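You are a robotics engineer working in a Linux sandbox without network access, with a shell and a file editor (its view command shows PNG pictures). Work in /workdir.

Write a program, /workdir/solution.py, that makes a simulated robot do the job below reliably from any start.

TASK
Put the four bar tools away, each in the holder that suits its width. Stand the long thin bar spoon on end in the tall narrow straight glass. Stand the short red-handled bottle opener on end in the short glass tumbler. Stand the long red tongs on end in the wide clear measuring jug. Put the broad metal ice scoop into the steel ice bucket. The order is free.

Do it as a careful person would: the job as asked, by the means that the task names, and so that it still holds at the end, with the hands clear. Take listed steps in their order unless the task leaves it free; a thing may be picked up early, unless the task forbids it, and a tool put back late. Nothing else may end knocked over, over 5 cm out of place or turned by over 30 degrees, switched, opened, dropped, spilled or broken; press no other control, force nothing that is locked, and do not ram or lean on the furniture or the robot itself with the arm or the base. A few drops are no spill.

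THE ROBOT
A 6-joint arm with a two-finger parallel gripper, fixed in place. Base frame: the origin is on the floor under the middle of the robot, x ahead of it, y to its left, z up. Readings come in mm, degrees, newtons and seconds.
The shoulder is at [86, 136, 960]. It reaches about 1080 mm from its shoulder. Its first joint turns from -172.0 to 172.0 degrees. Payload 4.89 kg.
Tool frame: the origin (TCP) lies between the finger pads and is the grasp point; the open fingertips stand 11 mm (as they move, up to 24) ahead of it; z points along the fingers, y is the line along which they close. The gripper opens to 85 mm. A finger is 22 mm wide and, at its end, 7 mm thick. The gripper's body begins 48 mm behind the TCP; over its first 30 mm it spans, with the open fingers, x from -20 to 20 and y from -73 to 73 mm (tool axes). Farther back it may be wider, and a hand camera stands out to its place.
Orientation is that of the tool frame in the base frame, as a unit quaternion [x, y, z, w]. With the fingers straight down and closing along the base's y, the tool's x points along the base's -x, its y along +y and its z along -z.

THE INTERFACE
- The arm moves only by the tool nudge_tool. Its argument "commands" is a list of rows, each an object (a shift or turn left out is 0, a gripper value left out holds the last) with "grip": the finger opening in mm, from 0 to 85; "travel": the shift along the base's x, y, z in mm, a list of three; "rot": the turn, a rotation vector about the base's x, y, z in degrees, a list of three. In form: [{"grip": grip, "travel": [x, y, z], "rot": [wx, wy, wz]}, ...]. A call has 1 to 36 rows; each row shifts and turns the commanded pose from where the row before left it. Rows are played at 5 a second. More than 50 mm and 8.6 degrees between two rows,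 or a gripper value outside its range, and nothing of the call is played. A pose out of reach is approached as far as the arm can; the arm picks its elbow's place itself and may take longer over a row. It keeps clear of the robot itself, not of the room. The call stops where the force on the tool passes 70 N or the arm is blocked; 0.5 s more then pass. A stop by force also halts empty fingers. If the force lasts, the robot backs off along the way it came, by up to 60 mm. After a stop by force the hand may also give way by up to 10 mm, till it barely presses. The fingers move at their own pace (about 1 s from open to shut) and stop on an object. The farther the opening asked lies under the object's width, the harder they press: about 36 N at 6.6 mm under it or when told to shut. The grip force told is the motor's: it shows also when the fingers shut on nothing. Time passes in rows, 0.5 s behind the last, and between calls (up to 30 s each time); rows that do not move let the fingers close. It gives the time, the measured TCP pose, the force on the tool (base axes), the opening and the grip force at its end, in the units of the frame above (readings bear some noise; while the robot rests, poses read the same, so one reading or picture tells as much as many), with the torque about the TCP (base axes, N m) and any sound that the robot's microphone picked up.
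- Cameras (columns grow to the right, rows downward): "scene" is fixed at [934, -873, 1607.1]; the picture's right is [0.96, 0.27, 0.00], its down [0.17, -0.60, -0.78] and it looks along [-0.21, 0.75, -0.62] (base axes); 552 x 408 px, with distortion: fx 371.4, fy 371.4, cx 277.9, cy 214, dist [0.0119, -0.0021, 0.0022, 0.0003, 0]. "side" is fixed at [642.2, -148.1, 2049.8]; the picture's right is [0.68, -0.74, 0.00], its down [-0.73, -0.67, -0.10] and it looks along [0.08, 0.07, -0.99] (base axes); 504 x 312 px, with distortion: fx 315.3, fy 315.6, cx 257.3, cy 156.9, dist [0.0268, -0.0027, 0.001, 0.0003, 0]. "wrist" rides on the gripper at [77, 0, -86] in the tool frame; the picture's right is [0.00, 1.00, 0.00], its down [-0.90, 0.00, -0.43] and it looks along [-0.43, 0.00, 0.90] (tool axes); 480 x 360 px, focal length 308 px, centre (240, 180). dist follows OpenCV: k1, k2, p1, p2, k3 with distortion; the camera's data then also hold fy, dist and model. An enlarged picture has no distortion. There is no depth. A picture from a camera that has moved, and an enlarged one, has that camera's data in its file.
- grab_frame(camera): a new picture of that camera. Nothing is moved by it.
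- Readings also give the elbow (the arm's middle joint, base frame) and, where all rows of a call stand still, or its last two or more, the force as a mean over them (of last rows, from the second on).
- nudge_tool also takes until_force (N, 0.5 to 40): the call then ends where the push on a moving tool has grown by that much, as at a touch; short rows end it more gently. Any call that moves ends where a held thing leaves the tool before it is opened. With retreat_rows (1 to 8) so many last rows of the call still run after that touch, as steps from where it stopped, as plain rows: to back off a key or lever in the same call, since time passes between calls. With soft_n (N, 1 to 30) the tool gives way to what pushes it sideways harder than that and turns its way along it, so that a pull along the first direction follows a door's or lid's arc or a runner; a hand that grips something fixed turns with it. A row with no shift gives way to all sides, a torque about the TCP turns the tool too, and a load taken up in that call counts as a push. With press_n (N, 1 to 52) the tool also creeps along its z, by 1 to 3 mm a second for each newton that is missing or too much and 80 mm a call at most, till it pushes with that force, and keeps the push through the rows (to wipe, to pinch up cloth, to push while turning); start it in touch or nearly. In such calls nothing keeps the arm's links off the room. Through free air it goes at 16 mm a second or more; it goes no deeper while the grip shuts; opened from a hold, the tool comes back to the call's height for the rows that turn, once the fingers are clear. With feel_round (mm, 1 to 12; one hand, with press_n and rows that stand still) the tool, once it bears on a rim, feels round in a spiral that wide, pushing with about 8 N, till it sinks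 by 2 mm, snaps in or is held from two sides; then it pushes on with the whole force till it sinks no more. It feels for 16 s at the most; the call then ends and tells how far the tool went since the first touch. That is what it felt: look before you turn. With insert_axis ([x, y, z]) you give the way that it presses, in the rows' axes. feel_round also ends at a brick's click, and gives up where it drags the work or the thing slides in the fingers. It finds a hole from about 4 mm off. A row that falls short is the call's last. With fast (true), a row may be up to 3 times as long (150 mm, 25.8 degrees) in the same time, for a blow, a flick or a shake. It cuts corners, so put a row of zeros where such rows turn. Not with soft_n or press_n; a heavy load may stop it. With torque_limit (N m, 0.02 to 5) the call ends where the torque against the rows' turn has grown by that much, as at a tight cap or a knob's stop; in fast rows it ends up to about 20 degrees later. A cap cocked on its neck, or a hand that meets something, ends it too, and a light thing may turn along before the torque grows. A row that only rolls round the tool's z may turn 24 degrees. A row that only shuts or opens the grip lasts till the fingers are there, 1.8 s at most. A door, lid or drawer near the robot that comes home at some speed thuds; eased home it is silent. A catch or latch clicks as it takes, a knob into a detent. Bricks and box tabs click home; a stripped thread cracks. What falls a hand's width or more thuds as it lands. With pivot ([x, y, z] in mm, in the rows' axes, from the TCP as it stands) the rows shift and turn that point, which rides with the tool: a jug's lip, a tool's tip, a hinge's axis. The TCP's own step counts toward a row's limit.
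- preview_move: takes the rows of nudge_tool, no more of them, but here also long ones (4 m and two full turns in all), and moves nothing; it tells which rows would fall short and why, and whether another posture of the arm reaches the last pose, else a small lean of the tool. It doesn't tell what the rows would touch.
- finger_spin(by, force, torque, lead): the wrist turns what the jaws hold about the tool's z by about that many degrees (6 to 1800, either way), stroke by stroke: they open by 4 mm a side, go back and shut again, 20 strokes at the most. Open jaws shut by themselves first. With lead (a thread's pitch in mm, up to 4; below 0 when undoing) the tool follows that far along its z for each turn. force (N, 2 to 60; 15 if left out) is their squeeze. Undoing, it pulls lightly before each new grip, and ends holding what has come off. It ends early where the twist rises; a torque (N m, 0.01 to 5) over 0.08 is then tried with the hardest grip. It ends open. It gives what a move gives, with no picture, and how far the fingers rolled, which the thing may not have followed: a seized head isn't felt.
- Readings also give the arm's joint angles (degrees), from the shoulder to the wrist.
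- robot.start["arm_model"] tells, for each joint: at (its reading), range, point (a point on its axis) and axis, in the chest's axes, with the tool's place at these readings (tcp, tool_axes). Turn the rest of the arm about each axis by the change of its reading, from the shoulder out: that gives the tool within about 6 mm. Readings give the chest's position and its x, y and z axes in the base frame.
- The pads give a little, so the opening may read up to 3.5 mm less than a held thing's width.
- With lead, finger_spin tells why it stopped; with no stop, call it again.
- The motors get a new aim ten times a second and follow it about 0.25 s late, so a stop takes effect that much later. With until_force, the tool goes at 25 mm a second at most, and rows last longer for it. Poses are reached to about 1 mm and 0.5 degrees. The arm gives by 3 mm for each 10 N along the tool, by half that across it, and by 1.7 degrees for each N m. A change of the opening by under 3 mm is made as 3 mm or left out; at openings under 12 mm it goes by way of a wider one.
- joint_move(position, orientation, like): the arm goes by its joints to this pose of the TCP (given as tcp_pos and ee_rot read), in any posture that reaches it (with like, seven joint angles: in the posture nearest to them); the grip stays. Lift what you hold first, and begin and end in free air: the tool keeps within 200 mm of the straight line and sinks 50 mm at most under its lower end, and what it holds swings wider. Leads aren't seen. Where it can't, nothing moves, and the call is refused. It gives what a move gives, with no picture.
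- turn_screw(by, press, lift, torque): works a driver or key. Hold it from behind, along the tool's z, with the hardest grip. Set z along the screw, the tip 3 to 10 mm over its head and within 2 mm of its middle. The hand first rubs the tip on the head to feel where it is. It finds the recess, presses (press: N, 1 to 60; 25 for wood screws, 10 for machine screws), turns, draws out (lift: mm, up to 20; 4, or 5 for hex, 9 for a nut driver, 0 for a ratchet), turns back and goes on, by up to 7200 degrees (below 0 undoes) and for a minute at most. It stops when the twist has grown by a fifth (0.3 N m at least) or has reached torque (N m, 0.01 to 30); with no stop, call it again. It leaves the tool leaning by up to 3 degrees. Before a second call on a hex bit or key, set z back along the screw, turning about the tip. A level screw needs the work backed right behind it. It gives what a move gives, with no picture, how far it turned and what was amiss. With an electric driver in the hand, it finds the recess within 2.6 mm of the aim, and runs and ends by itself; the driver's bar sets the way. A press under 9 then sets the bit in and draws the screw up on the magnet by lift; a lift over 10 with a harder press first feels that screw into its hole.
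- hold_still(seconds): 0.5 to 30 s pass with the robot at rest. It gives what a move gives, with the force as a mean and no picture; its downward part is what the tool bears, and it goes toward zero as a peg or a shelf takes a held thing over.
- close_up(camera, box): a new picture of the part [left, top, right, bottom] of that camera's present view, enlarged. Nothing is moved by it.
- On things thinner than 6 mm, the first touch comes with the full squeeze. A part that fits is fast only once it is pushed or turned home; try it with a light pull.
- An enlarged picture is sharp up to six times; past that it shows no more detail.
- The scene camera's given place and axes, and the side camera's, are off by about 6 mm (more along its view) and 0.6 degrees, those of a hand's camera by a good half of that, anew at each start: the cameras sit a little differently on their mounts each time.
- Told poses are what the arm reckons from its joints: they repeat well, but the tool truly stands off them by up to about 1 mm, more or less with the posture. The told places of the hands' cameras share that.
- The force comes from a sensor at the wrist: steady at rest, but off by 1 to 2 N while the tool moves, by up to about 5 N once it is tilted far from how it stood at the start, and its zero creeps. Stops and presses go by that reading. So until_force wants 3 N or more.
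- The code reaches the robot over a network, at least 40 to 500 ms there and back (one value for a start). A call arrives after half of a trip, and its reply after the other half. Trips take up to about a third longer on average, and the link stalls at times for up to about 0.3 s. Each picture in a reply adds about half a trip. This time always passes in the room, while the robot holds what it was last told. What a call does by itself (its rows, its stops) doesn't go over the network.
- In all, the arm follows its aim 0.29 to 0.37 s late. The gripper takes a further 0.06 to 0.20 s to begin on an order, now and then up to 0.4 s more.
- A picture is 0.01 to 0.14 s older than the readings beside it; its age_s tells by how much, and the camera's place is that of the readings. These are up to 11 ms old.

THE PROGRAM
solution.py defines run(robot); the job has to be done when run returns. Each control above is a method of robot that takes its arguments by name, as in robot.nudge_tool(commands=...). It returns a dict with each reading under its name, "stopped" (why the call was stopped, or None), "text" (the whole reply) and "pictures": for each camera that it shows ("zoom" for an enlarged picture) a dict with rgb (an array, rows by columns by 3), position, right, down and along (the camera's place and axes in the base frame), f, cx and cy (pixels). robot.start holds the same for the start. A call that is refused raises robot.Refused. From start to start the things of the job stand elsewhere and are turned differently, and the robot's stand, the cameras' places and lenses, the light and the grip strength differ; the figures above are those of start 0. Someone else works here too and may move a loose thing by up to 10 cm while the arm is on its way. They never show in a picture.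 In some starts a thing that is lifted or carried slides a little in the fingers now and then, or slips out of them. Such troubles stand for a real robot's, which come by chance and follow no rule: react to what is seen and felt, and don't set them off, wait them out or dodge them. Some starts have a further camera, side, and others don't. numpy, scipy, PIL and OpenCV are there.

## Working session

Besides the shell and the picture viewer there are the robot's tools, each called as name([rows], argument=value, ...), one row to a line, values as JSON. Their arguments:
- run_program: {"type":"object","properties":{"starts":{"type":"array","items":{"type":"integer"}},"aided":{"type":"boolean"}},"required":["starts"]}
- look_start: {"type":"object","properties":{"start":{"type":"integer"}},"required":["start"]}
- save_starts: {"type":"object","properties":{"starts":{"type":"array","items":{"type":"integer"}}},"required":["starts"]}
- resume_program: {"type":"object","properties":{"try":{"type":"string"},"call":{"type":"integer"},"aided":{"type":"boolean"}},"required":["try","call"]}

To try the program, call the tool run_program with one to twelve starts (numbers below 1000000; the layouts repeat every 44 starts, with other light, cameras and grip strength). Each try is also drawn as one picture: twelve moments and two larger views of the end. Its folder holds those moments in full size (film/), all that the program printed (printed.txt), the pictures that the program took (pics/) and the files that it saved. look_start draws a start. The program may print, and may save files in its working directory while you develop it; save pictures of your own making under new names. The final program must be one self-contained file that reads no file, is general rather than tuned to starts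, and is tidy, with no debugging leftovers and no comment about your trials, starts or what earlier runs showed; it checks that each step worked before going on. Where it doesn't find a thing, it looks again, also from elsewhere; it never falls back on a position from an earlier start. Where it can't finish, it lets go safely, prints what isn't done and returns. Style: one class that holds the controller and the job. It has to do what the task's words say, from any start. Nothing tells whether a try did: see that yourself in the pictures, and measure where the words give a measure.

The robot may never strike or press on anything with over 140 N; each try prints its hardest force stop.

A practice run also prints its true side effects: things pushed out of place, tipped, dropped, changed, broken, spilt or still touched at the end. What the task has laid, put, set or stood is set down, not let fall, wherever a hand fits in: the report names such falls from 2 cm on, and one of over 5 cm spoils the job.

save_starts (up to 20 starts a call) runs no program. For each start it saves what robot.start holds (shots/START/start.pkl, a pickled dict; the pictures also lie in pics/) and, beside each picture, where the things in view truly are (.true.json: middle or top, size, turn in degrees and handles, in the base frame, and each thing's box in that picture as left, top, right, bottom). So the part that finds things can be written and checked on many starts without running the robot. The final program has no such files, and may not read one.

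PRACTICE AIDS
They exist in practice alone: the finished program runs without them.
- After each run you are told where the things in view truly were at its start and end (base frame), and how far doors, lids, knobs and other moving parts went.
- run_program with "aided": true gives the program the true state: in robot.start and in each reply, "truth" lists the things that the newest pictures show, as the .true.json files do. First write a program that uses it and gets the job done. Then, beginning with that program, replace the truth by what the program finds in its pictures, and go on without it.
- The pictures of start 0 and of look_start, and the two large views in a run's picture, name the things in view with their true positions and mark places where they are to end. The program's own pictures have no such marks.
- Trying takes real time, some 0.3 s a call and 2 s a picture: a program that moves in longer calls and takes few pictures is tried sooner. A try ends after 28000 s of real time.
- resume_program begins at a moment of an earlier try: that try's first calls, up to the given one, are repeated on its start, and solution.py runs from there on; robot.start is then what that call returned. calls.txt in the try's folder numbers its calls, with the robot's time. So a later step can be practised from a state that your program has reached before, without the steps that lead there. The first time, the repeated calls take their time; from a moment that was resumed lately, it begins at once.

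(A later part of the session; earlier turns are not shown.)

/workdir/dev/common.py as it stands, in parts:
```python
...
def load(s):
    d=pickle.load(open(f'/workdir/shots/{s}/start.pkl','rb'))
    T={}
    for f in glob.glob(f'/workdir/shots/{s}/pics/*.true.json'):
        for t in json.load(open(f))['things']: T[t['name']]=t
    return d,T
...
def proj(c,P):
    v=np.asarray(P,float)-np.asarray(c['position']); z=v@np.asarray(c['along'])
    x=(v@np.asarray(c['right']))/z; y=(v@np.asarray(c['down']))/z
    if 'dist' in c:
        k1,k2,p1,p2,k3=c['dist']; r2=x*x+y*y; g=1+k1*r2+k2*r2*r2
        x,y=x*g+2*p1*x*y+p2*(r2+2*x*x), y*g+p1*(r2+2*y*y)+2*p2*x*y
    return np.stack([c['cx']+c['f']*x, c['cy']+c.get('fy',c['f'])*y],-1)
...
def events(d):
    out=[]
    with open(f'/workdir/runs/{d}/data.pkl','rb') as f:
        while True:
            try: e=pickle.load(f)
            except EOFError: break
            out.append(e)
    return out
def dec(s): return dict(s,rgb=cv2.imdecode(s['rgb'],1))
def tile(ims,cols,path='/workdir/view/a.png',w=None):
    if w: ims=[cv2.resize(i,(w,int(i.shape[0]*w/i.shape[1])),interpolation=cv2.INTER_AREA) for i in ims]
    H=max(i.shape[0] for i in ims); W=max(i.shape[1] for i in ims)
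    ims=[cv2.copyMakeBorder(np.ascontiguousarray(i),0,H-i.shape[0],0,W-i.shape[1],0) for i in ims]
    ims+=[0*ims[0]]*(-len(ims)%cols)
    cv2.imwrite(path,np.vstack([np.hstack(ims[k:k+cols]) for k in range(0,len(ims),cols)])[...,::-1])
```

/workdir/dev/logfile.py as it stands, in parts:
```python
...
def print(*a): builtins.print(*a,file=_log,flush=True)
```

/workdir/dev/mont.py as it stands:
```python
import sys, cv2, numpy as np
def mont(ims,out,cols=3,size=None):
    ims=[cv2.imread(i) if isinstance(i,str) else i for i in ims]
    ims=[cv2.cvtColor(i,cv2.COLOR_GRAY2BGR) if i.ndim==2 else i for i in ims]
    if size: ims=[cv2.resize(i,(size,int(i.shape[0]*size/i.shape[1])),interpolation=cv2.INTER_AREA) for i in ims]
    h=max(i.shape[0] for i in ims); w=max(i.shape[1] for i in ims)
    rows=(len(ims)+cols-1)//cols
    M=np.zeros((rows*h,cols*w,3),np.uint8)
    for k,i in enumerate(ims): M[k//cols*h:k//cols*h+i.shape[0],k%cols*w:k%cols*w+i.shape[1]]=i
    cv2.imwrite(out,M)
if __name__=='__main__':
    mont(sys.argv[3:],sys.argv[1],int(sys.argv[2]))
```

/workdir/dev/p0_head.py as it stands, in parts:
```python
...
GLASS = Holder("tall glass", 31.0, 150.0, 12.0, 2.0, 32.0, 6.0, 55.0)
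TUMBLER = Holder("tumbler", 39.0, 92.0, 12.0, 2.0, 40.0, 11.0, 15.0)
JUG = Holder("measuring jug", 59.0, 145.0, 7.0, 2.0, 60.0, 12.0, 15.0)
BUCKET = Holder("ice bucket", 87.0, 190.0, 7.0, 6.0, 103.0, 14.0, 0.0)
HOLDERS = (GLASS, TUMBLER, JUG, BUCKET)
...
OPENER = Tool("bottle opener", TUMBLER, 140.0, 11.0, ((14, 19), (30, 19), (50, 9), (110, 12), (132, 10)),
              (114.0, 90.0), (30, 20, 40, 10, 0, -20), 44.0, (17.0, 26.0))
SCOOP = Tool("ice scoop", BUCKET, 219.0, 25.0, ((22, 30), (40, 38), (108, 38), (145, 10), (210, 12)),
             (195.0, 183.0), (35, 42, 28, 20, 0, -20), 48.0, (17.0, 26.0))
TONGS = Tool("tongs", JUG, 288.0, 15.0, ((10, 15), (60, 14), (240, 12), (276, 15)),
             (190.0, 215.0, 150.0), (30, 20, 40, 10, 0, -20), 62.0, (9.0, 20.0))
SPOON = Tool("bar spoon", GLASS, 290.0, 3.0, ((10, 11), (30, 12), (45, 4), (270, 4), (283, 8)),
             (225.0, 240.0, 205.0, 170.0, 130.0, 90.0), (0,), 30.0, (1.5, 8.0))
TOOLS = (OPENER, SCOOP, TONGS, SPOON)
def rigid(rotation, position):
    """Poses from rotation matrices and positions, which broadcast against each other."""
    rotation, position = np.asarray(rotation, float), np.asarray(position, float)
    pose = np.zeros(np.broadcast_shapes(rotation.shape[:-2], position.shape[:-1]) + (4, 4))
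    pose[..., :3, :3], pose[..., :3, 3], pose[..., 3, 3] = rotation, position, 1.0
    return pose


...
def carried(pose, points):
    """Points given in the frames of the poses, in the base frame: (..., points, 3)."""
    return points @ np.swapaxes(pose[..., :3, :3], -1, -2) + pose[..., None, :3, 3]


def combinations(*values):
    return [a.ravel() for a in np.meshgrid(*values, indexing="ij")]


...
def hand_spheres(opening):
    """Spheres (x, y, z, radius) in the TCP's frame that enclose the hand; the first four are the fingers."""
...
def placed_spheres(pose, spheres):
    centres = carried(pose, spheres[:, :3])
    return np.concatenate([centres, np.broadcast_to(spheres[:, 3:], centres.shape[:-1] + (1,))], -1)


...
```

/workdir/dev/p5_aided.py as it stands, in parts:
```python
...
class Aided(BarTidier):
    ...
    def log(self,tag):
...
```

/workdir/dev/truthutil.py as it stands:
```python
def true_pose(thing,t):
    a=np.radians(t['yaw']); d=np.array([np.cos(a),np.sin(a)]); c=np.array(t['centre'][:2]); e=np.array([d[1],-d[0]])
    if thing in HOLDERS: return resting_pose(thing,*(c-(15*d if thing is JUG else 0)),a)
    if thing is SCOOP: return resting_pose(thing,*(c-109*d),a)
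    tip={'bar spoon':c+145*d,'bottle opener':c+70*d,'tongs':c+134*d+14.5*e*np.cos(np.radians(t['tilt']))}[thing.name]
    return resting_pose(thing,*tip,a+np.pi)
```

View /workdir/view/a.png

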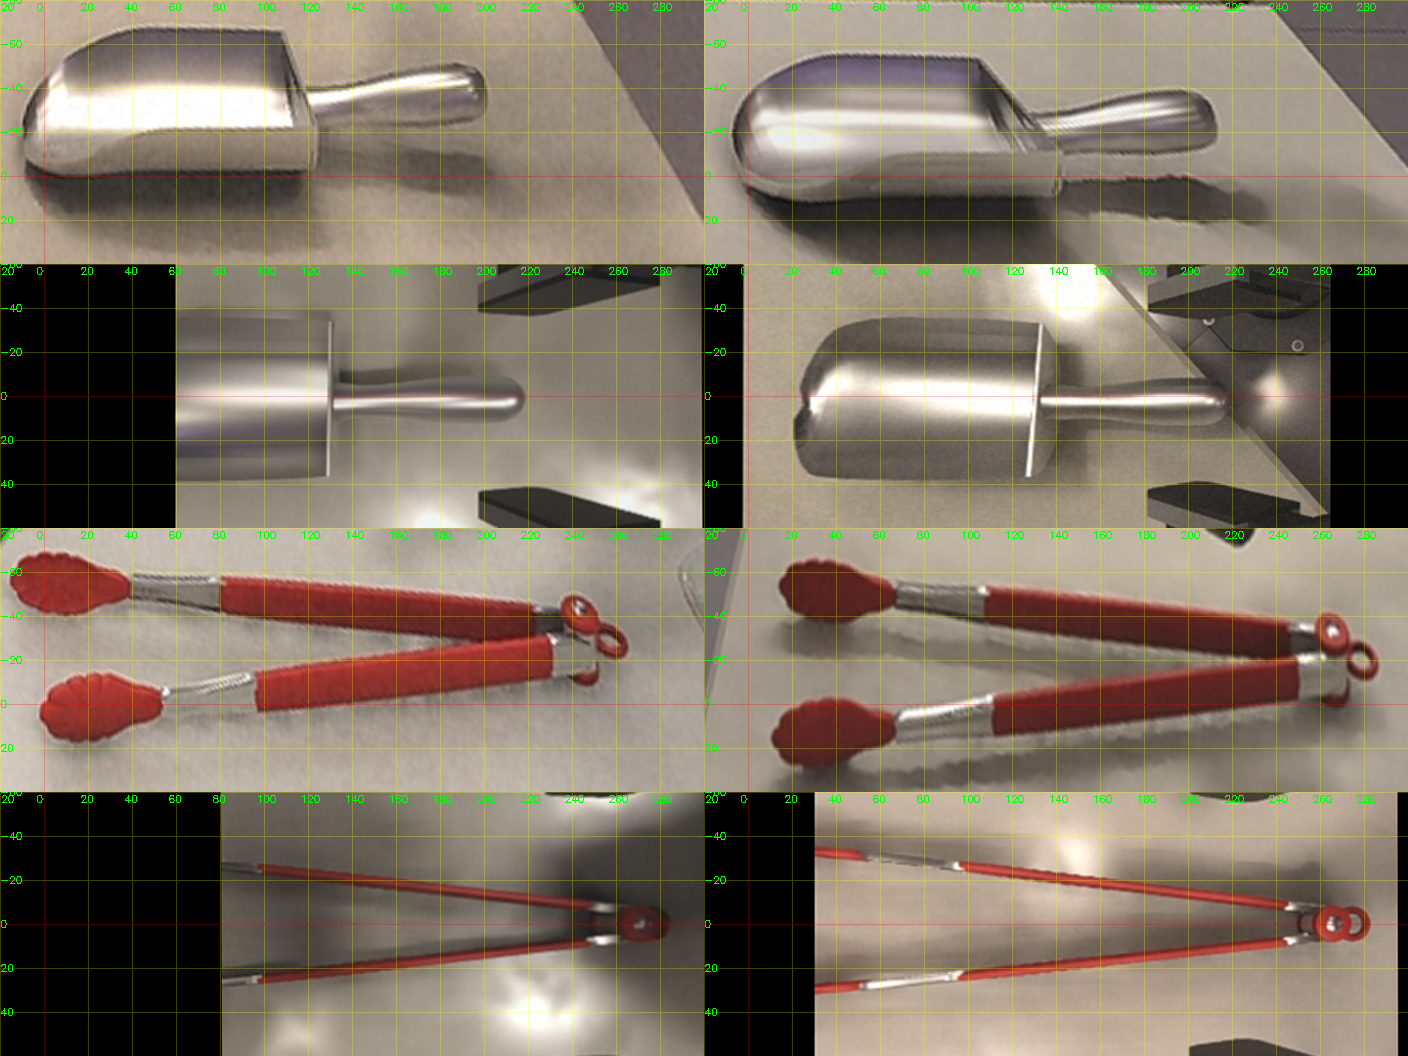

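```bash
cd /workdir/dev; cat > p1_see.py <<'E'


# An outline is a table with a row for each sample: its place (3), the way its edge runs (3), how far to the side
# that edge is seen, the weight of the edge, and the weight of red colour there (below zero where none belongs).

def edges(points, step, radii=None, weight=1.0):
    """Samples along a thin edge or, with radii, along both sides of a round body."""
    points = np.array(points, float)
    marks = np.r_[0, np.cumsum(np.linalg.norm(np.diff(points, axis=0), axis=1))]
    cuts = np.linspace(0, marks[-1], max(round(marks[-1] / step), 1) + 1)
    ends = np.stack([np.interp(cuts, marks, column) for column in points.T], 1)
    way = np.diff(ends, axis=0)
    way /= np.linalg.norm(way, axis=1, keepdims=True)
    radius = np.interp((cuts[1:] + cuts[:-1]) / 2, marks, np.broadcast_to(radii or 0.0, marks.shape))
    return np.concatenate([np.c_[(ends[1:] + ends[:-1]) / 2, way, side * radius, 0 * radius + weight, 0 * radius]
                           for side in ((1, -1) if radii else (1,))])


def colour(points, step, weight):
    """Samples along a line that is red, or with a weight below zero is not."""
    return edges(points, step, weight=0.0) + weight * np.eye(9)[8]


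def rod(profile, step, axis=0, weight=1.0):
    """A round body along the x or z axis, from (distance, radius) pairs."""
    return edges([at * np.eye(3)[axis] for at, _ in profile], step, [radius for _, radius in profile], weight)


def ring(radius, height, step, weight=1.0, x=0.0):
    angle = np.linspace(0, 2 * np.pi, 73)
    return edges(np.c_[x + radius * np.cos(angle), radius * np.sin(angle), 0 * angle + height], step, weight=weight)


def mirrored(samples, axis=1):
    sign = np.ones(9)
    sign[[axis, axis + 3]] = -1
    return np.r_[samples, samples * sign]


def tongs_outline(spread):
    """The tongs with their tips that far to each side."""
    def arm(*points):
        return [(u, np.interp(u, (0, 250), (spread, 8)), z) for u, z in points]
    plate = np.r_[edges(arm((0, 0), (3, 9), (18, 14.5), (36, 12), (52, 5)), 9), edges(arm((54, 6), (99, 9)), 15),
                  edges(arm((99, 10.5), (244, 10.5)), 18)]
    colours = np.r_[colour(arm((6, 0), (46, 0)), 10, 2), colour(arm((64, 0), (90, 0)), 13, -2),
                    colour(arm((104, 0), (240, 0)), 17, 2)]
    return np.r_[mirrored(np.r_[mirrored(plate, 2), colours]), ring(7, 0, 9, x=280), colour([(260, 0, 0), (284, 0, 0)], 8, 2)]


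OUTLINES = {
    SPOON: np.r_[mirrored(edges([(0, 0, 2), (2, 5.5, 2), (8, 10.5, 2), (17, 12, 2), (28, 9, 2), (38, 3, 2)], 4)),
                 rod([(40, 2.2), (274, 2.2)], 12), rod([(276, 6), (282, 7.5), (288, 6)], 4),
                 edges([(290, -4, 0), (290, 4, 0)], 4), colour([(10, 0, 0), (280, 0, 0)], 27, -3)],
    OPENER: np.r_[mirrored(edges([(2.7, 0, 0), (2.7, 10, 0), (5, 15.5, 0), (10, 17.5, 0), (29, 17.5, 0), (36, 13, 0),
                                  (41, 5, 0)], 6)),
                  rod([(50, 7.5), (109, 11.5), (131, 10.3), (137, 7)], 8), edges([(140, -4, 0), (140, 4, 0)], 4),
                  colour([(54, 0, 0), (136, 0, 0)], 8, 2), colour([(5, 0, 0), (40, 0, 0)], 12, -2),
                  mirrored(colour([(60, 22, 0), (135, 24, 0), (152, 0, 0)], 20, -1))],
    SCOOP: np.r_[mirrored(edges([(0, 0, -21), (2, 11, -19), (6, 21, -15), (14, 29, -7), (26, 35, 3), (40, 37, 11),
                                 (56, 37.5, 15), (128, 36, 15), (128, 0, 15)], 8)),
                 rod([(134, 7.5), (147, 7.5), (200, 11), (212, 9.5)], 8), edges([(219, -4, 0), (219, 4, 0)], 4),
                 colour([(10, 0, 0), (215, 0, 0)], 25, -3)],
    TONGS: tongs_outline(35),
    GLASS: np.r_[ring(31, 150, 7), ring(29, 3, 14, 0.5), rod([(8, 30), (145, 32)], 17, 2, 0.7)],
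    TUMBLER: np.r_[ring(39, 92, 8), ring(36, 3, 16, 0.5), rod([(8, 37), (88, 40)], 13, 2, 0.7)],
    JUG: np.r_[ring(59, 145, 13), ring(52, 2, 14), rod([(5, 52), (140, 60)], 11, 2)],
    BUCKET: np.r_[ring(83, 190, 18), ring(91, 188, 18), rod([(5, 75), (165, 86)], 20, 2, 0.5)],
}
JUG_HANDLE = np.r_[edges([(62, 0, 124), (88, 0, 120), (95, 0, 108), (95, 0, 30)], 9, [6, 6, 6, 6])]


class View:
    """A picture with its camera: where things fall in it, and how well it shows an outline."""

    def __init__(self, picture, correction=np.eye(4)):
        self.rgb = np.asarray(picture["rgb"], np.float32)
        self.told = rigid(np.transpose([picture["right"], picture["down"], picture["along"]]), picture["position"])
        self.pose = self.told @ correction
        self.focal = picture["f"], picture.get("fy", picture["f"])
        self.centre = picture["cx"], picture["cy"]
        self.distortion = picture.get("dist")
        self.depth = np.full(self.rgb.shape[:2], 1e4, np.float32)
        self.maps = {}

    def pixels(self, x, y, z):
        """Column and row of points in the camera's frame, counted from the middle of the first pixel."""
        z = np.maximum(z, 1)
        x, y = np.clip(x / z, -2, 2), np.clip(y / z, -2, 2)
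        if self.distortion:
            k1, k2, p1, p2, _ = self.distortion
            square = x * x + y * y
            gain = 1 + square * (k1 + k2 * square) + 2 * (p1 * y + p2 * x)
            x, y = x * gain + p2 * square, y * gain + p1 * square
        return self.centre[0] - 0.5 + self.focal[0] * x, self.centre[1] - 0.5 + self.focal[1] * y

    def project(self, points):
        """Column, row and depth of points in the base frame."""
        x, y, z = carried(np.linalg.inv(self.pose), points).T
        return *self.pixels(x, y, z), z

    def hide(self, spheres):
        """Leaves out what lies in or behind these spheres."""
        cover = np.full_like(self.depth, 1e4)
        for u, v, z, radius in sorted(zip(*self.project(spheres[:, :3]), spheres[:, 3]), key=lambda disc: -disc[2]):
            if z > radius + 15:
                cv2.circle(cover, (round(u), round(v)), round(self.focal[0] * radius / z), float(z - radius), -1)
        self.depth = np.minimum(self.depth, cover)

    def features(self, blur):
        """Maps of how sharp edges run (two channels, as the doubled angle) and of red colour, blurred by so many pixels."""
        blur = 2 ** (round(2 * np.log2(np.clip(blur, 0.7, 11))) / 2)
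        if blur not in self.maps:
            def smooth(image, share):
                return cv2.GaussianBlur(image, (0, 0), share * blur)
            light = smooth(np.log(self.rgb + 25), 0.55)
            gx, gy = (cv2.Scharr(light, cv2.CV_32F, *order, scale=1 / 32) for order in ((1, 0), (0, 1)))
            xx, yy, xy = (smooth(product.mean(-1), 0.8) for product in (gx * gx, gy * gy, gx * gy))
            energy = xx + yy
            floor = 2 * np.percentile(energy, 30) + (0.004 / blur) ** 2
            scale = floor + 0.5 * energy + 1.5 * smooth(energy, 3)
            rgb = cv2.GaussianBlur(self.rgb, (0, 0), 0.6)
            red = np.clip((rgb[..., 0] - rgb[..., 1:].max(-1)) / (rgb[..., 0] + 15) * 5 - 1.1, 0, 1)
            self.maps[blur] = np.dstack([(yy - xx) / scale, -2 * xy / scale, np.minimum(1.3 * smooth(red, 0.7), 1)])
        return self.maps[blur]

    def shows(self, outline, poses, blur):
        """For each pose and sample: how well it is borne out, and whether it is in sight. The blur is in mm."""
        local = (np.linalg.inv(self.pose) @ poses).astype(np.float32)
        samples = outline.T.astype(np.float32)
        x, y, z = np.swapaxes(local[:, :3, :3] @ samples[:3] + local[:, :3, 3:], 0, 1)
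        a, b, c = np.swapaxes(local[:, :3, :3] @ samples[3:6], 0, 1)
        nx, ny, nz = b * z - c * y, c * x - a * z, a * y - b * x
        aside = samples[6] / np.sqrt(np.maximum(nx * nx + ny * ny + nz * nz - samples[6] ** 2, 1))
        x, y, z = x + aside * nx, y + aside * ny, z + aside * nz
        u, v = self.pixels(x, y, z)
        seen = (z > 20) & (z < cv2.remap(self.depth, u, v, cv2.INTER_NEAREST))
        if not seen.any():
            return 0 * u, seen
        found = cv2.remap(self.features(blur * self.focal[0] / z[seen].mean()), u, v, cv2.INTER_LINEAR)
        du, dv = a * z - c * x, b * z - c * y
        edge = (found[..., 0] * (du * du - dv * dv) + found[..., 1] * 2 * du * dv) / (du * du + dv * dv + 1)
        return (samples[7] * edge + samples[8] * found[..., 2]) * seen, seen


def match(outline, views, poses, blur):
    """How well the views together show an outline at each of the poses: about 0 for nothing, 0.5 for a clear sight."""
    weights = outline[:, 7] + np.maximum(outline[:, 8], 0)
    total, count = np.zeros(len(poses)), np.full(len(poses), 0.4 * weights.sum())
    centres = carried(poses, outline[:, :3].mean(0, keepdims=True))[:, 0]
    for view in views:
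        u, v, z = view.project(centres)
        rows, columns = view.depth.shape
        beside = np.maximum(np.abs(u - columns / 2) - columns / 2, np.abs(v - rows / 2) - rows / 2)
        near = np.flatnonzero((z > 0) & (beside * z < 130 * view.focal[0]))
        for first in range(0, len(near), 500):
            some = near[first:first + 500]
            value, seen = view.shows(outline, poses[some], blur)
            total[some] += value.sum(1)
            count[some] += seen @ weights
    return total / count


def climb(rate, starts, steps, rounds=10, brood=24):
    """Improves each start (a row of numbers) by random steps that shrink; returns the rows, best first, and their rates."""
    random = np.random.default_rng(0)
    best = np.array(starts, float)
    for share in np.geomspace(1, 0.12, rounds):
        moves = random.normal(size=(len(best), brood, len(steps))) * steps * share
        moves[:, 0] = 0
        tries = best[:, None] + moves
        rates = rate(tries.reshape(-1, len(steps))).reshape(len(best), brood)
        best, rates = tries[np.arange(len(best)), rates.argmax(1)], rates.max(1)
    order = np.argsort(-rates)
    return best[order], rates[order]
E
cat > lab.py <<'E'
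from common import *
import os,time
exec(open('/workdir/dev/p0_head.py').read()+open('/workdir/dev/p1_see.py').read()+open('/workdir/dev/p2_plan.py').read()+open('/workdir/dev/truthutil.py').read())
RUNS=[d for d in sorted(os.listdir('/workdir/runs')) if os.path.exists(f'/workdir/runs/{d}/data.pkl')]
NAME={t.name:t for t in TOOLS+HOLDERS}
def draw(view,outline,pose,im,s=1,col=(0,255,0)):
    L=np.linalg.inv(view.pose)@pose; c=carried(L,outline[:,:3]); t=outline[:,3:6]@L[:3,:3].T; n=np.cross(t,c)
    p=c+n*(outline[:,6]/np.sqrt(np.maximum((n*n).sum(1)-outline[:,6]**2,1)))[:,None]
    u,v=view.pixels(*p.T)
    for a,b,o in zip(u,v,outline):
        cv2.circle(im,(int(((a+.5)*s-.5)*8),int(((b+.5)*s-.5)*8)),8,col if o[7] else ((255,255,0) if o[8]>0 else (0,128,255)),-1,cv2.LINE_AA,3)
    return u,v
def crop(view,outline,pose,size=300,extra=None):
    im=view.rgb.astype(np.uint8); u,v=draw(view,outline,pose,im.copy())
    c=np.array([(u.min()+u.max())/2,(v.min()+v.max())/2]); h=max(np.ptp(u),np.ptp(v))*.6+4; s=size/2/h
    S=int(np.ceil(s)); big=cv2.resize(im,None,fx=S,fy=S,interpolation=cv2.INTER_CUBIC)
    M=np.array([[s/S,0,size/2-(c[0]+.5)*s],[0,s/S,size/2-(c[1]+.5)*s]]); out=cv2.warpAffine(big,M,(size,size))
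    for o,P,col in [(outline,pose,(0,255,0))]+(extra or []):
        u,v=draw(view,o,P,im.copy())
        for a,b,r in zip(u,v,o): cv2.circle(out,(int((size/2+(a-c[0])*s)*8),int((size/2+(b-c[1])*s)*8)),8,col if r[7] else ((255,255,0) if r[8]>0 else (0,128,255)),-1,cv2.LINE_AA,3)
    return out
def corr(p): return rigid(Rotation.from_rotvec(np.radians(p[...,3:])).as_matrix(),p[...,:3])
def mkview(s,c=np.eye(4)):
    v=View(dec(s),c); v.camera=s['camera']
    if s['camera']=='wrist': v.hide(placed_spheres(s['pose'],hand_spheres(s['opening'])[:10]))
    return v
E
cat > t.py <<'E'
from lab import *
out={}
for d in RUNS:
    e=events(d)[0]; V=[mkview(s) for s in e['shots']]; P={t:true_pose(t,e['truth'][t.name]) for t in TOOLS+HOLDERS}
    for cam in('wrist','scene','side'):
        W=[v for v in V if v.camera==cam]
        if not W: continue
        pairs=[(v,t) for v in W for t in P if v.shows(OUTLINES[t],P[t][None],3)[1].mean()>.5]
        def rate(p,blur):
            Ci=np.linalg.inv(corr(p)); return sum(v.shows(OUTLINES[t],v.told@Ci@np.linalg.inv(v.told)@P[t],blur)[0].mean(1) for v,t in pairs)/len(pairs)
        st=np.array([4,4,4,.4,.4,.4])*(1 if cam=='wrist' else 1.5)
        b,r=climb(lambda p:rate(p,4),np.zeros((2,6)),st,14,40); b,r=climb(lambda p:rate(p,1.5),b[:1],st/3,24,60)
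        out[d,cam]=b[0]; print(d,cam,b[0].round(2),r.round(3),rate(np.zeros((1,6)),1.5).round(3))
pickle.dump(out,open('cal.pkl','wb'))
E
time python3 t.py
```

```text
008_start10 wrist [0.84 1.36 4.5  0.46 0.04 0.01] [0.4] [0.308]
008_start10 scene [-6.99 -6.   -1.92  0.   -0.04 -1.13] [0.431] [0.19]
008_start10 side [ 0.49 -3.4   6.13 -0.39 -0.13 -0.06] [0.433] [0.344]
008_start23 wrist [-1.47  2.35 -1.06 -0.38  0.16  0.18] [0.393] [0.237]
008_start23 scene [-14.65  -1.32   1.14   0.35   0.41  -0.22] [0.471] [0.133]
008_start23 side [13.1   9.2  -1.91  0.58 -0.18 -0.13] [0.434] [0.225]
009_start1 wrist [ 3.55 -0.18  0.26 -0.06 -0.11  0.06] [0.399] [0.359]
009_start1 scene [ -0.79   7.47 -14.59   0.38  -0.88  -0.1 ] [0.482] [0.089]
009_start1 side [-11.53  17.42 -10.81   0.94   0.63   0.09] [0.401] [0.354]
009_start11 wrist [ 2.33 -0.96  2.28  0.16  0.17 -0.14] [0.439] [0.346]
009_start11 scene [-12.21  -3.48  -6.95  -0.03  -0.24  -0.36] [0.44] [0.082]
009_start11 side [ 2.46 13.8  -0.02  0.52 -0.15  0.31] [0.393] [0.368]
009_start12 wrist [0.42 1.15 2.93 0.07 0.1  0.18] [0.402] [0.361]
009_start12 scene [-1.46 -2.49  2.24 -0.39 -0.16 -0.5 ] [0.492] [0.223]
009_start12 side [-4.57  3.67 -1.14 -0.15  0.19 -0.26] [0.471] [0.345]
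009_start13 wrist [-3.49  0.2  -0.07 -0.    0.06  0.28] [0.349] [0.299]
009_start13 scene [ 0.51 -0.72 -7.22  0.03 -0.5  -0.15] [0.48] [0.266]
009_start13 side [-1.92 11.58 -8.59  0.75 -0.06 -0.24] [0.48] [0.409]
009_start15 wrist [-2.97  4.22 -2.66 -0.32  0.02 -0.07] [0.418] [0.206]
009_start15 scene [-3.58 -1.53  2.37 -0.82  0.51 -0.8 ] [0.474] [0.132]
009_start15 side [-3.59 -5.22 10.35  0.    0.27  0.33] [0.372] [0.264]
009_start18 wrist [-4.39  0.68  5.9   0.17 -0.19  0.15] [0.387] [0.225]
009_start18 scene [-1.47  1.14  7.19  0.11  0.58  0.05] [0.466] [0.205]
009_start18 side [-2.07 10.83 -1.25  0.41 -0.16 -0.39] [0.424] [0.336]
009_start2 wrist [-4.05  6.89 -1.93  1.14 -0.44  0.23] [0.323] [0.146]
009_start2 scene [ 2.88  0.13  0.55 -0.44 -0.03  0.29] [0.467] [0.225]
009_start2 side [ 0.92  5.26 -5.33  0.05 -0.05 -0.07] [0.425] [0.372]
009_start3 wrist [-1.43 -1.27 -0.96  0.06 -0.13 -0.36] [0.436] [0.324]
009_start3 scene [-7.01 -4.42 -6.28  0.21  0.74 -0.73] [0.487] [0.182]
009_start3 side [ 6.32 -1.79 11.41 -0.36 -0.32  0.06] [0.435] [0.389]
009_start4 wrist [-1.58 -1.23  5.01 -0.13 -0.5   0.37] [0.438] [0.245]
009_start4 scene [-4.7   2.26 -2.    0.05 -0.07  0.27] [0.451] [0.304]
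009_start4 side [-4.15 21.75 -5.32  0.76  0.23 -0.15] [0.431] [0.357]
009_start6 wrist [-2.77 -2.41  2.98  0.13  0.32  0.12] [0.414] [0.316]
009_start6 scene [ 6.11  1.05  2.14  0.17  0.21 -0.3 ] [0.482] [0.242]
009_start6 side [ 5.46  5.66 -2.51  0.41 -0.29 -0.13] [0.398] [0.361]
009_start7 wrist [ 2.24  6.55 -5.72  0.24 -0.52 -0.11] [0.409] [0.255]
009_start7 scene [  6.9   -1.19 -10.46   0.03   0.2    0.5 ] [0.464] [0.22]
009_start7 side [-1.435e+01 -4.630e+00  8.700e+00 -1.000e-01  6.200e-01  1.000e-02] [0.421] [0.403]
009_start9 wrist [-0.31 -2.39  3.37  0.04 -0.33  0.27] [0.385] [0.306]
009_start9 scene [-5.62 11.44 -6.39  1.13  0.36 -0.02] [0.456] [0.151]
009_start9 side [-5.58  8.56  2.11  0.2   0.61  0.25] [0.424] [0.233]
real	0m22.439s
user	0m22.328s
sys	0m0.253s
```

```bash
cd /workdir/dev; cat > t.py <<'E'
from lab import *
cal=pickle.load(open('cal.pkl','rb')); ims=[]
for d in ('009_start11','009_start3'):
    e=events(d)[0]; V=[mkview(s,corr(cal[d,s['camera']])) for s in e['shots']]; P={t:true_pose(t,e['truth'][t.name]) for t in TOOLS+HOLDERS}
    for t in (HOLDERS if d=='009_start11' else (JUG,BUCKET,SCOOP,OPENER)):
        W=[v for v in V if v.camera!='side' and v.shows(OUTLINES[t],P[t][None],3)[1].mean()>.9]
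        for v in (W[0],W[-2],W[-1]): ims.append(crop(v,OUTLINES[t],P[t],270,[(JUG_HANDLE,P[t],(255,0,255))] if t is JUG else None))
tile(ims,6)
E
python3 t.py
```

```text
(no output)
```

View /workdir/view/a.png

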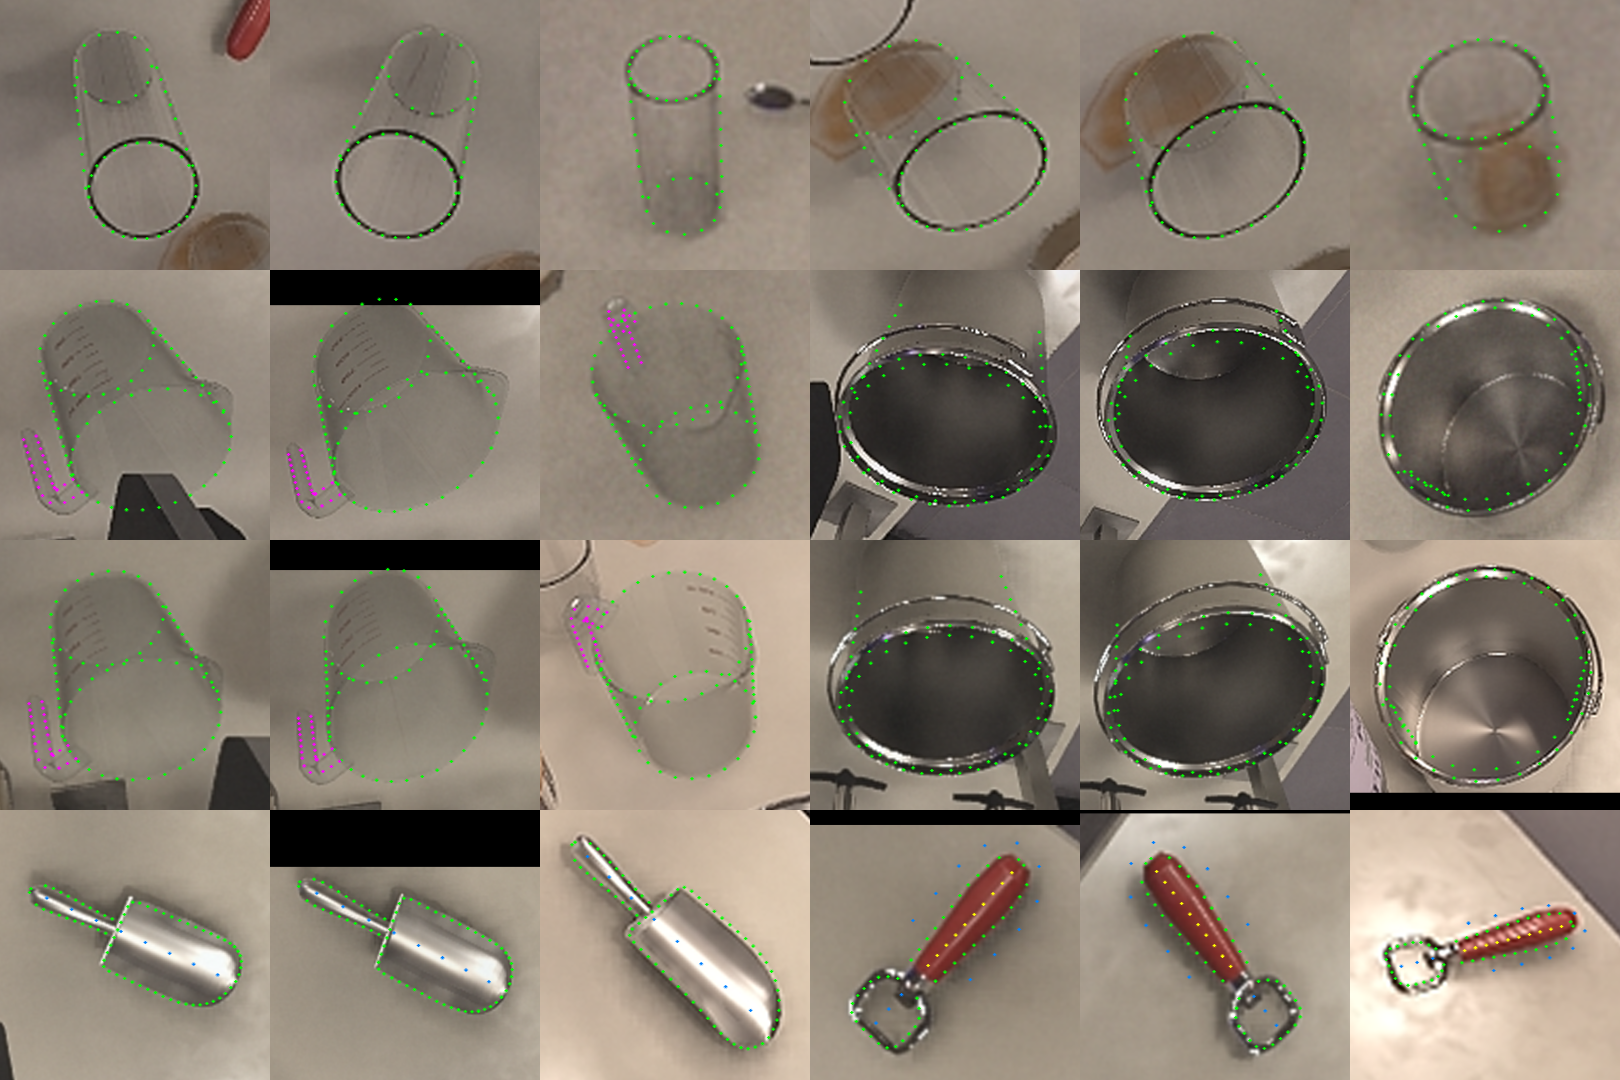

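```bash
cd /workdir/dev; cat > calib.py <<'E'
from lab import *
out={}
skip=[NAME[n] for n in sys.argv[1:]]
for d in RUNS:
    e=events(d)[0]; V=[mkview(s) for s in e['shots']]; P={t:true_pose(t,e['truth'][t.name]) for t in TOOLS+HOLDERS if t not in skip}
    for cam in('wrist','scene','side'):
        W=[v for v in V if v.camera==cam]
        if not W: continue
        pairs=[(v,t) for v in W for t in P if v.shows(OUTLINES[t],P[t][None],3)[1].mean()>.5]
        def rate(p,blur):
            Ci=np.linalg.inv(corr(p)); return sum(v.shows(OUTLINES[t],v.told@Ci@np.linalg.inv(v.told)@P[t],blur)[0].mean(1) for v,t in pairs)/len(pairs)-0.0005*((p/sg)**2).sum(1)
        st=sg=np.array([3,3,3,.3,.3,.3])*(1 if cam=='wrist' else 2)
        b,r=climb(lambda p:rate(p,4),np.zeros((2,6)),st,14,40); b,r=climb(lambda p:rate(p,1.5),b[:1],st/2,30,80)
        out[d,cam]=b[0]
        if cam=='wrist': print(d,cam,b[0].round(2),r.round(3))
pickle.dump(out,open('cal.pkl','wb'))
E
python3 calib.py "ice bucket" >/dev/null; cat > t.py <<'E'
from lab import *
cal=pickle.load(open('cal.pkl','rb')); acc={}
def add(k,val,seen,shape):
    a=acc.setdefault(k,[0,0]); a[0]=a[0]+val.reshape(shape).sum(-1); a[1]=a[1]+seen.reshape(shape).sum(-1)
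ang=np.arange(24)*np.pi/12
for d in RUNS:
    e=events(d)[0]; V=[mkview(s,corr(cal[d,s['camera']])) for s in e['shots']]
    for h in HOLDERS:
        P=true_pose(h,e['truth'][h.name])[None]
        zs=np.arange(-10,200,1.5); rs=np.arange(20,110,1.)
        Z,R,A=combinations(zs,rs,ang); O=np.c_[R*np.cos(A),R*np.sin(A),Z,-np.sin(A),np.cos(A),0*A,0*A,1+0*A,0*A]
        Z,R,S=combinations(zs,rs,(1,-1)); O2=np.c_[0*Z,0*Z,Z,0*Z,0*Z,1+0*Z,R*S,1+0*Z,0*Z]
        for v in V:
            if v.camera=='side' or v.shows(OUTLINES[h],P,3)[1].mean()<.9: continue
            r=[v.shows(o,P,1.2) for o in np.array_split(O,12)]; add((h.name,0),np.hstack([x[0] for x in r]),np.hstack([x[1] for x in r]),(len(zs),len(rs),-1))
            add((h.name,1),*v.shows(O2,P,1.2),(len(zs),len(rs),-1))
            if h is JUG:
                for k,t in((2,(0,0,1)),(3,(1,0,0))):
                    Z,R,S=combinations(zs,rs+20,(5.5,-5.5)); add((h.name,k),*v.shows(np.c_[R,0*Z,Z,np.tile(t,(len(Z),1)),S,1+0*Z,0*Z],P,1.2),(len(zs),len(rs),-1))
ims=[]
for k,(a,n) in acc.items():
    m=a/(n+1); im=cv2.applyColorMap(np.clip(m/m.max()*255,0,255).astype(np.uint8),cv2.COLORMAP_JET)[::-1,:,::-1]
    im=cv2.resize(im,(270,int(len(zs)*4.5)),interpolation=cv2.INTER_NEAREST); off=20*(k[1]>1)
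    for z in range(0,200,20): cv2.putText(im,'-'+str(z),(0,int(len(zs)*4.5-(z+10)*3)),0,.35,(255,255,255))
    for r in range(20,110,20): cv2.putText(im,'|'+str(r+off),(int((r-20)*3),10),0,.35,(255,255,255))
    ims.append(im)
    pk=(m==cv2.dilate(m.astype(np.float64),np.ones((7,7))))&(m>.4*m.max())
    if k[1]==0: print(k,[(float(rs[j]),float(zs[i]),round(float(m[i,j]),2)) for i,j in zip(*np.nonzero(pk))])
    else: print(k,[(int(zs[i]),int(rs[m[i].argmax()]+off),round(float(m[i].max()),2)) for i in range(8,len(zs),12)])
tile(ims,5)
E
python3 t.py
```

```text
('tall glass', 0) [(30.0, 6.5, 0.37), (31.0, 150.5, 0.61)]
('tall glass', 1) [(2, 30, 0.38), (20, 30, 0.42), (38, 31, 0.42), (56, 30, 0.43), (74, 30, 0.43), (92, 31, 0.43), (110, 31, 0.31), (128, 31, 0.38), (146, 32, 0.57), (164, 29, 0.21), (182, 31, 0.03)]
('tumbler', 0) [(36.0, 6.5, 0.27), (39.0, 93.5, 0.62)]
('tumbler', 1) [(2, 36, 0.36), (20, 37, 0.38), (38, 37, 0.27), (56, 38, 0.32), (74, 40, 0.55), (92, 40, 0.62), (110, 36, 0.22), (128, 102, 0.03), (146, 102, 0.05), (164, 105, 0.03), (182, 106, 0.01)]
('measuring jug', 0) [(49.0, 2.0, 0.42), (60.0, 144.5, 0.4)]
('measuring jug', 1) [(2, 52, 0.5), (20, 53, 0.6), (38, 54, 0.59), (56, 55, 0.57), (74, 56, 0.53), (92, 57, 0.55), (110, 59, 0.6), (128, 60, 0.7), (146, 59, 0.57), (164, 55, 0.11), (182, 93, -0.01)]
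('measuring jug', 2) [(2, 43, 0.06), (20, 47, 0.11), (38, 93, 0.27), (56, 94, 0.29), (74, 95, 0.27), (92, 95, 0.28), (110, 98, 0.15), (128, 54, 0.09), (146, 55, 0.09), (164, 70, 0.02), (182, 66, 0.04)]
('measuring jug', 3) [(2, 86, 0.06), (20, 114, 0.07), (38, 116, 0.04), (56, 129, 0.05), (74, 75, 0.04), (92, 40, 0.02), (110, 79, 0.1), (128, 77, 0.1), (146, 69, 0.03), (164, 116, 0.03), (182, 40, 0.01)]
('ice bucket', 0) [(80.0, 2.0, 0.24), (98.0, 162.5, 0.28), (101.0, 171.5, 0.3), (87.0, 174.5, 0.46), (91.0, 189.5, 0.47)]
('ice bucket', 1) [(2, 80, 0.28), (20, 81, 0.27), (38, 82, 0.4), (56, 83, 0.39), (74, 84, 0.32), (92, 85, 0.34), (110, 86, 0.29), (128, 92, 0.27), (146, 87, 0.39), (164, 86, 0.42), (182, 83, 0.34)]
```

View /workdir/view/a.png

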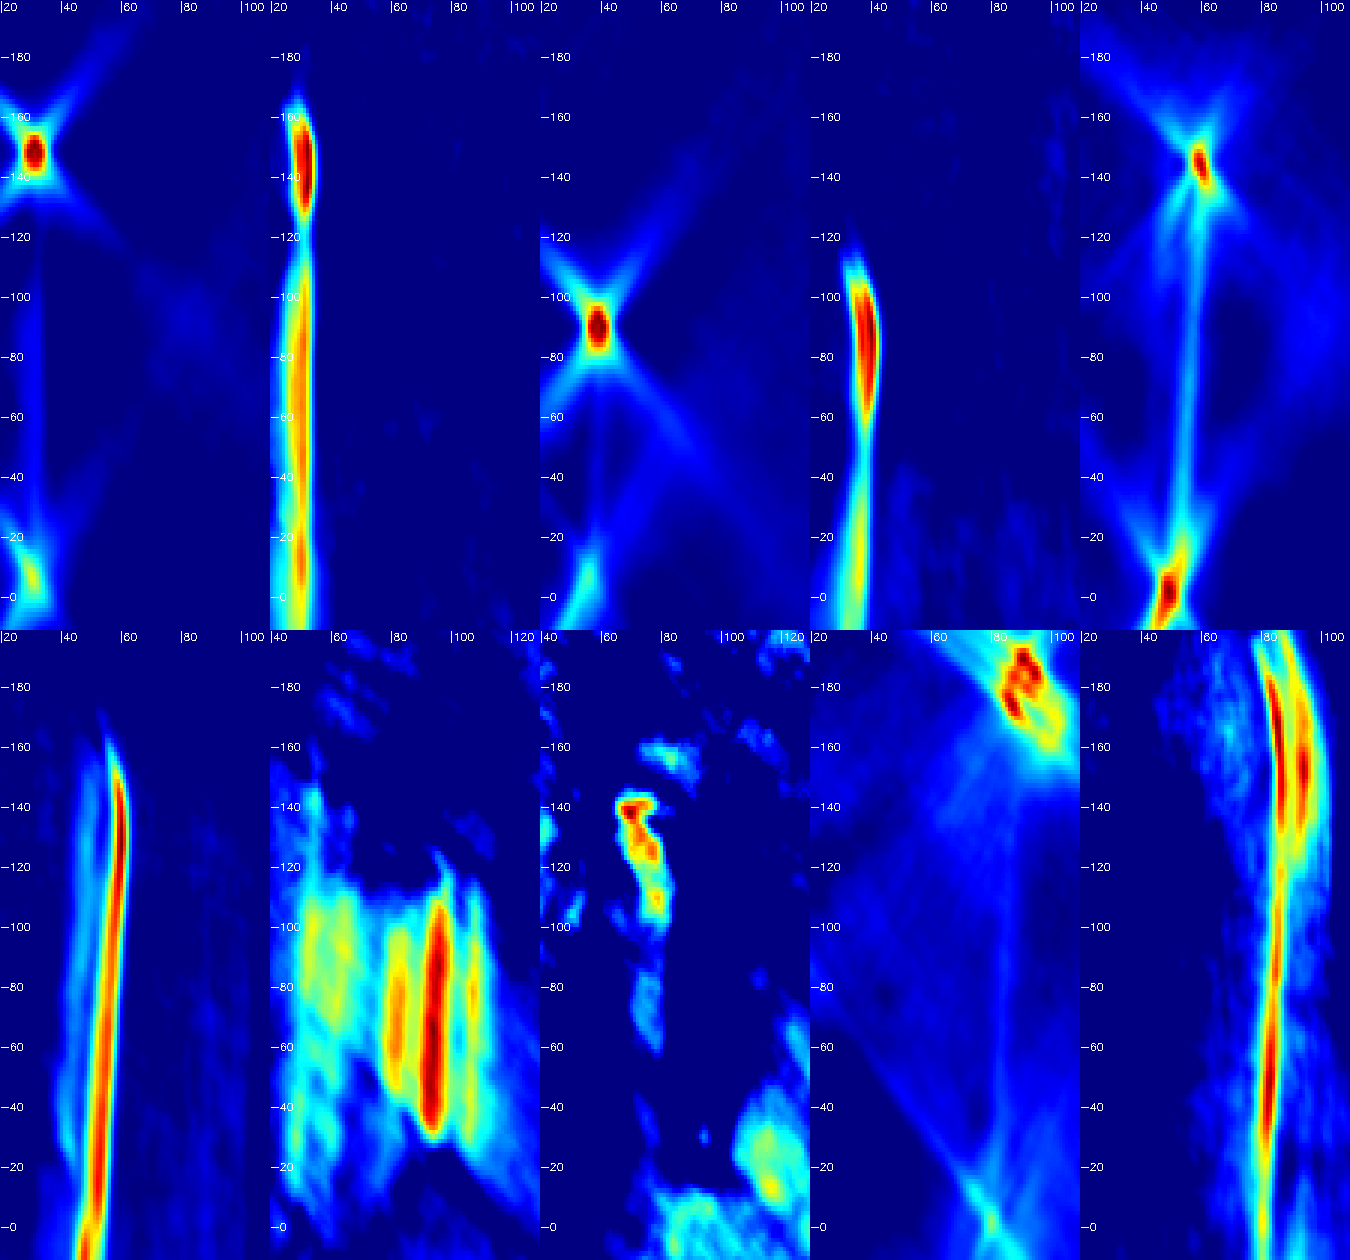

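```bash
cd /workdir/dev; python3 - <<'E'
s=open('p1_see.py').read()
s=s.replace('''def ring(radius, height, step, weight=1.0, x=0.0):
    angle = np.linspace(0, 2 * np.pi, 73)
    return edges(np.c_[x + radius * np.cos(angle), radius * np.sin(angle), 0 * angle + height], step, weight=weight)''','''def ring(radius, height, step, weight=1.0, x=0.0, tube=None):
    angle = np.linspace(0, 2 * np.pi, 73)
    return edges(np.c_[x + radius * np.cos(angle), radius * np.sin(angle), 0 * angle + height], step, tube, weight)''')
a=s.index('    GLASS: np.r_'); b=s.index('class View')
s=s[:a]+'''    GLASS: np.r_[ring(31, 150, 7), ring(30, 6, 14, 0.7), rod([(8, 30), (145, 31.5)], 17, 2)],
    TUMBLER: np.r_[ring(39, 92, 8), ring(36, 6, 16, 0.7), rod([(8, 36.5), (88, 40)], 13, 2)],
    JUG: np.r_[ring(60, 144.5, 13), ring(49.5, 2, 14), rod([(5, 52), (140, 60.5)], 11, 2)],
    BUCKET: np.r_[ring(90.5, 183.5, 18, tube=5.5), ring(80, 2, 25, 0.5), rod([(5, 80), (165, 87)], 16, 2)],
}
JUG_HANDLE = edges([(62, 0, 126), (88, 0, 123), (96, 0, 110), (93, 0, 36)], 8, 7.0)


'''+s[b:]
open('p1_see.py','w').write(s)
E
cat > t.py <<'E'
from lab import *
cal=pickle.load(open('cal.pkl','rb')); D=[]
for d in RUNS:
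    e=events(d)[0]; V=[mkview(s,corr(cal[d,s['camera']])) for s in e['shots'] if s['camera']!='side']
    D.append((V,{t:true_pose(t,e['truth'][t.name]) for t in TOOLS+HOLDERS}))
def sc(t,O): return np.mean([match(O,V,P[t][None],1.3)[0] for V,P in D])
def tune(t,f,p,steps):
    p=np.array(p,float); b=b0=sc(t,f(p))
    for it in range(3):
        for k in range(len(p)):
            for sg in(1,-1):
                while True:
                    q=p.copy(); q[k]+=sg*steps/(1+it); v=sc(t,f(q))
                    if v>b+1e-4: p,b=q,v
                    else: break
    print(t.name,p.round(1).tolist(),round(b0,3),round(b,3))
tune(BUCKET,lambda p:ring(p[0],p[1],18,tube=p[2]),[90.5,183.5,5.5],1)
tune(JUG,lambda p:edges([(62,0,p[0]),(p[1],0,p[2]),(p[3],0,110),(p[4],0,36)],8,p[5]),[126,88,123,96,93,7],1.5)
tune(SCOOP,lambda p:mirrored(edges([(p[0],0,p[1]),(p[2],11,p[3]),(p[4],21,p[5]),(p[6],29,p[7]),(26,p[8],p[9]),(40,p[10],p[11]),(56,p[12],p[13]),(p[14],p[15],p[16]),(p[14],0,p[16])],8)),[0,-21,2,-19,6,-15,14,-7,35,3,37,11,37.5,15,128,36,15],1.5)
tune(SCOOP,lambda p:edges([(134,0,p[0]),(147,0,p[0]),(200,0,p[1]),(212,0,p[1])],8,list(p[2:])),[0,0,7.5,7.5,11,9.5],1.)
tune(OPENER,lambda p:edges([(50,0,p[0]),(109,0,p[1]),(131,0,p[1]),(137,0,p[1])],8,list(p[2:])),[0,0,7.5,11.5,10.3,7],1.)
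E
python3 t.py
```

```text
ice bucket [91.2, 184.7, 3.2] 0.301 0.397
measuring jug [139.5, 94.8, 123.0, 97.2, 94.5, 10.0] 0.215 0.268
ice scoop [-1.0, -18.2, 1.2, -17.5, 7.5, -13.5, 13.5, -7.0, 37.0, 3.0, 37.0, 6.5, 38.0, 5.2, 129.5, 36.0, 5.2] 0.35 0.408
ice scoop [3.0, 1.3, -0.0, -3.0, 6.7, 12.2] 0.304 0.429
bottle opener [-3.3, 1.5, 7.5, 11.0, 9.8, 7.5] 0.615 0.645
```

```bash
cd /workdir/dev; sed -i 's/ring(90.5, 183.5, 18, tube=5.5)/ring(91, 184.5, 18, tube=3.8)/; s/^JUG_HANDLE = .*/JUG_HANDLE = edges([(62, 0, 133), (92, 0, 124), (97, 0, 110), (94, 0, 36)], 8, 9.0)/' p1_see.py; python3 calib.py "ice scoop" > /dev/null; cat > t.py <<'E'
from lab import *
cal=pickle.load(open('cal.pkl','rb')); acc={}
def add(k,val,seen,shape):
    a=acc.setdefault(k,[0,0]); a[0]=a[0]+val.reshape(shape).sum(-1); a[1]=a[1]+seen.reshape(shape).sum(-1)
zs=np.arange(-35,35,1.); ys=np.arange(-50,50,1.)
for d in RUNS:
  for e in events(d):
    if e['tag'] not in('survey','pre') or 'ice scoop' in e['stood'] or e['tool'] not in (None,'ice scoop'): continue
    V=[mkview(s,corr(cal[d,s['camera']])) for s in e['shots'] if s['camera']!='side']
    P=true_pose(SCOOP,e['truth'][SCOOP.name])[None]
    for v in V:
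        if v.shows(OUTLINES[SCOOP],P,3)[1].mean()<.5: continue
        for k,us in enumerate(([70,90,110],[45,50],[30,33],[140,150],[190,200])):
            Z,Y,U=combinations(zs,ys,us); add(k,*v.shows(np.c_[U,Y,Z,1+0*Z,0*Z,0*Z,0*Z,1+0*Z,0*Z],P,1.2),(len(zs),len(ys),-1))
        for k,(u0,yy) in enumerate(((0,[-4,4]),(128,[-22,-15,15,22]),(219,[-2,2]))):
            Z,U,Y=combinations(zs,ys+u0,yy); add(k+5,*v.shows(np.c_[U,Y,Z,0*Z,1+0*Z,0*Z,0*Z,1+0*Z,0*Z],P,1.2),(len(zs),len(ys),-1))
ims=[]
for k,(a,n) in acc.items():
    m=a/(n+1); im=cv2.applyColorMap(np.clip(m/.6*255,0,255).astype(np.uint8),cv2.COLORMAP_JET)[::-1,:,::-1]
    im=cv2.resize(im,None,fx=3,fy=3,interpolation=cv2.INTER_NEAREST)
    for z in range(-30,35,10): cv2.putText(im,'-'+str(z),(0,int(210-(z+35)*3)),0,.35,(255,255,255))
    for r in range(-40,50,20): cv2.putText(im,'|'+str(r),(int((r+50)*3),10),0,.35,(255,255,255))
    ims.append(im)
tile(ims,4)
E
python3 t.py
```

```text
(no output)
```

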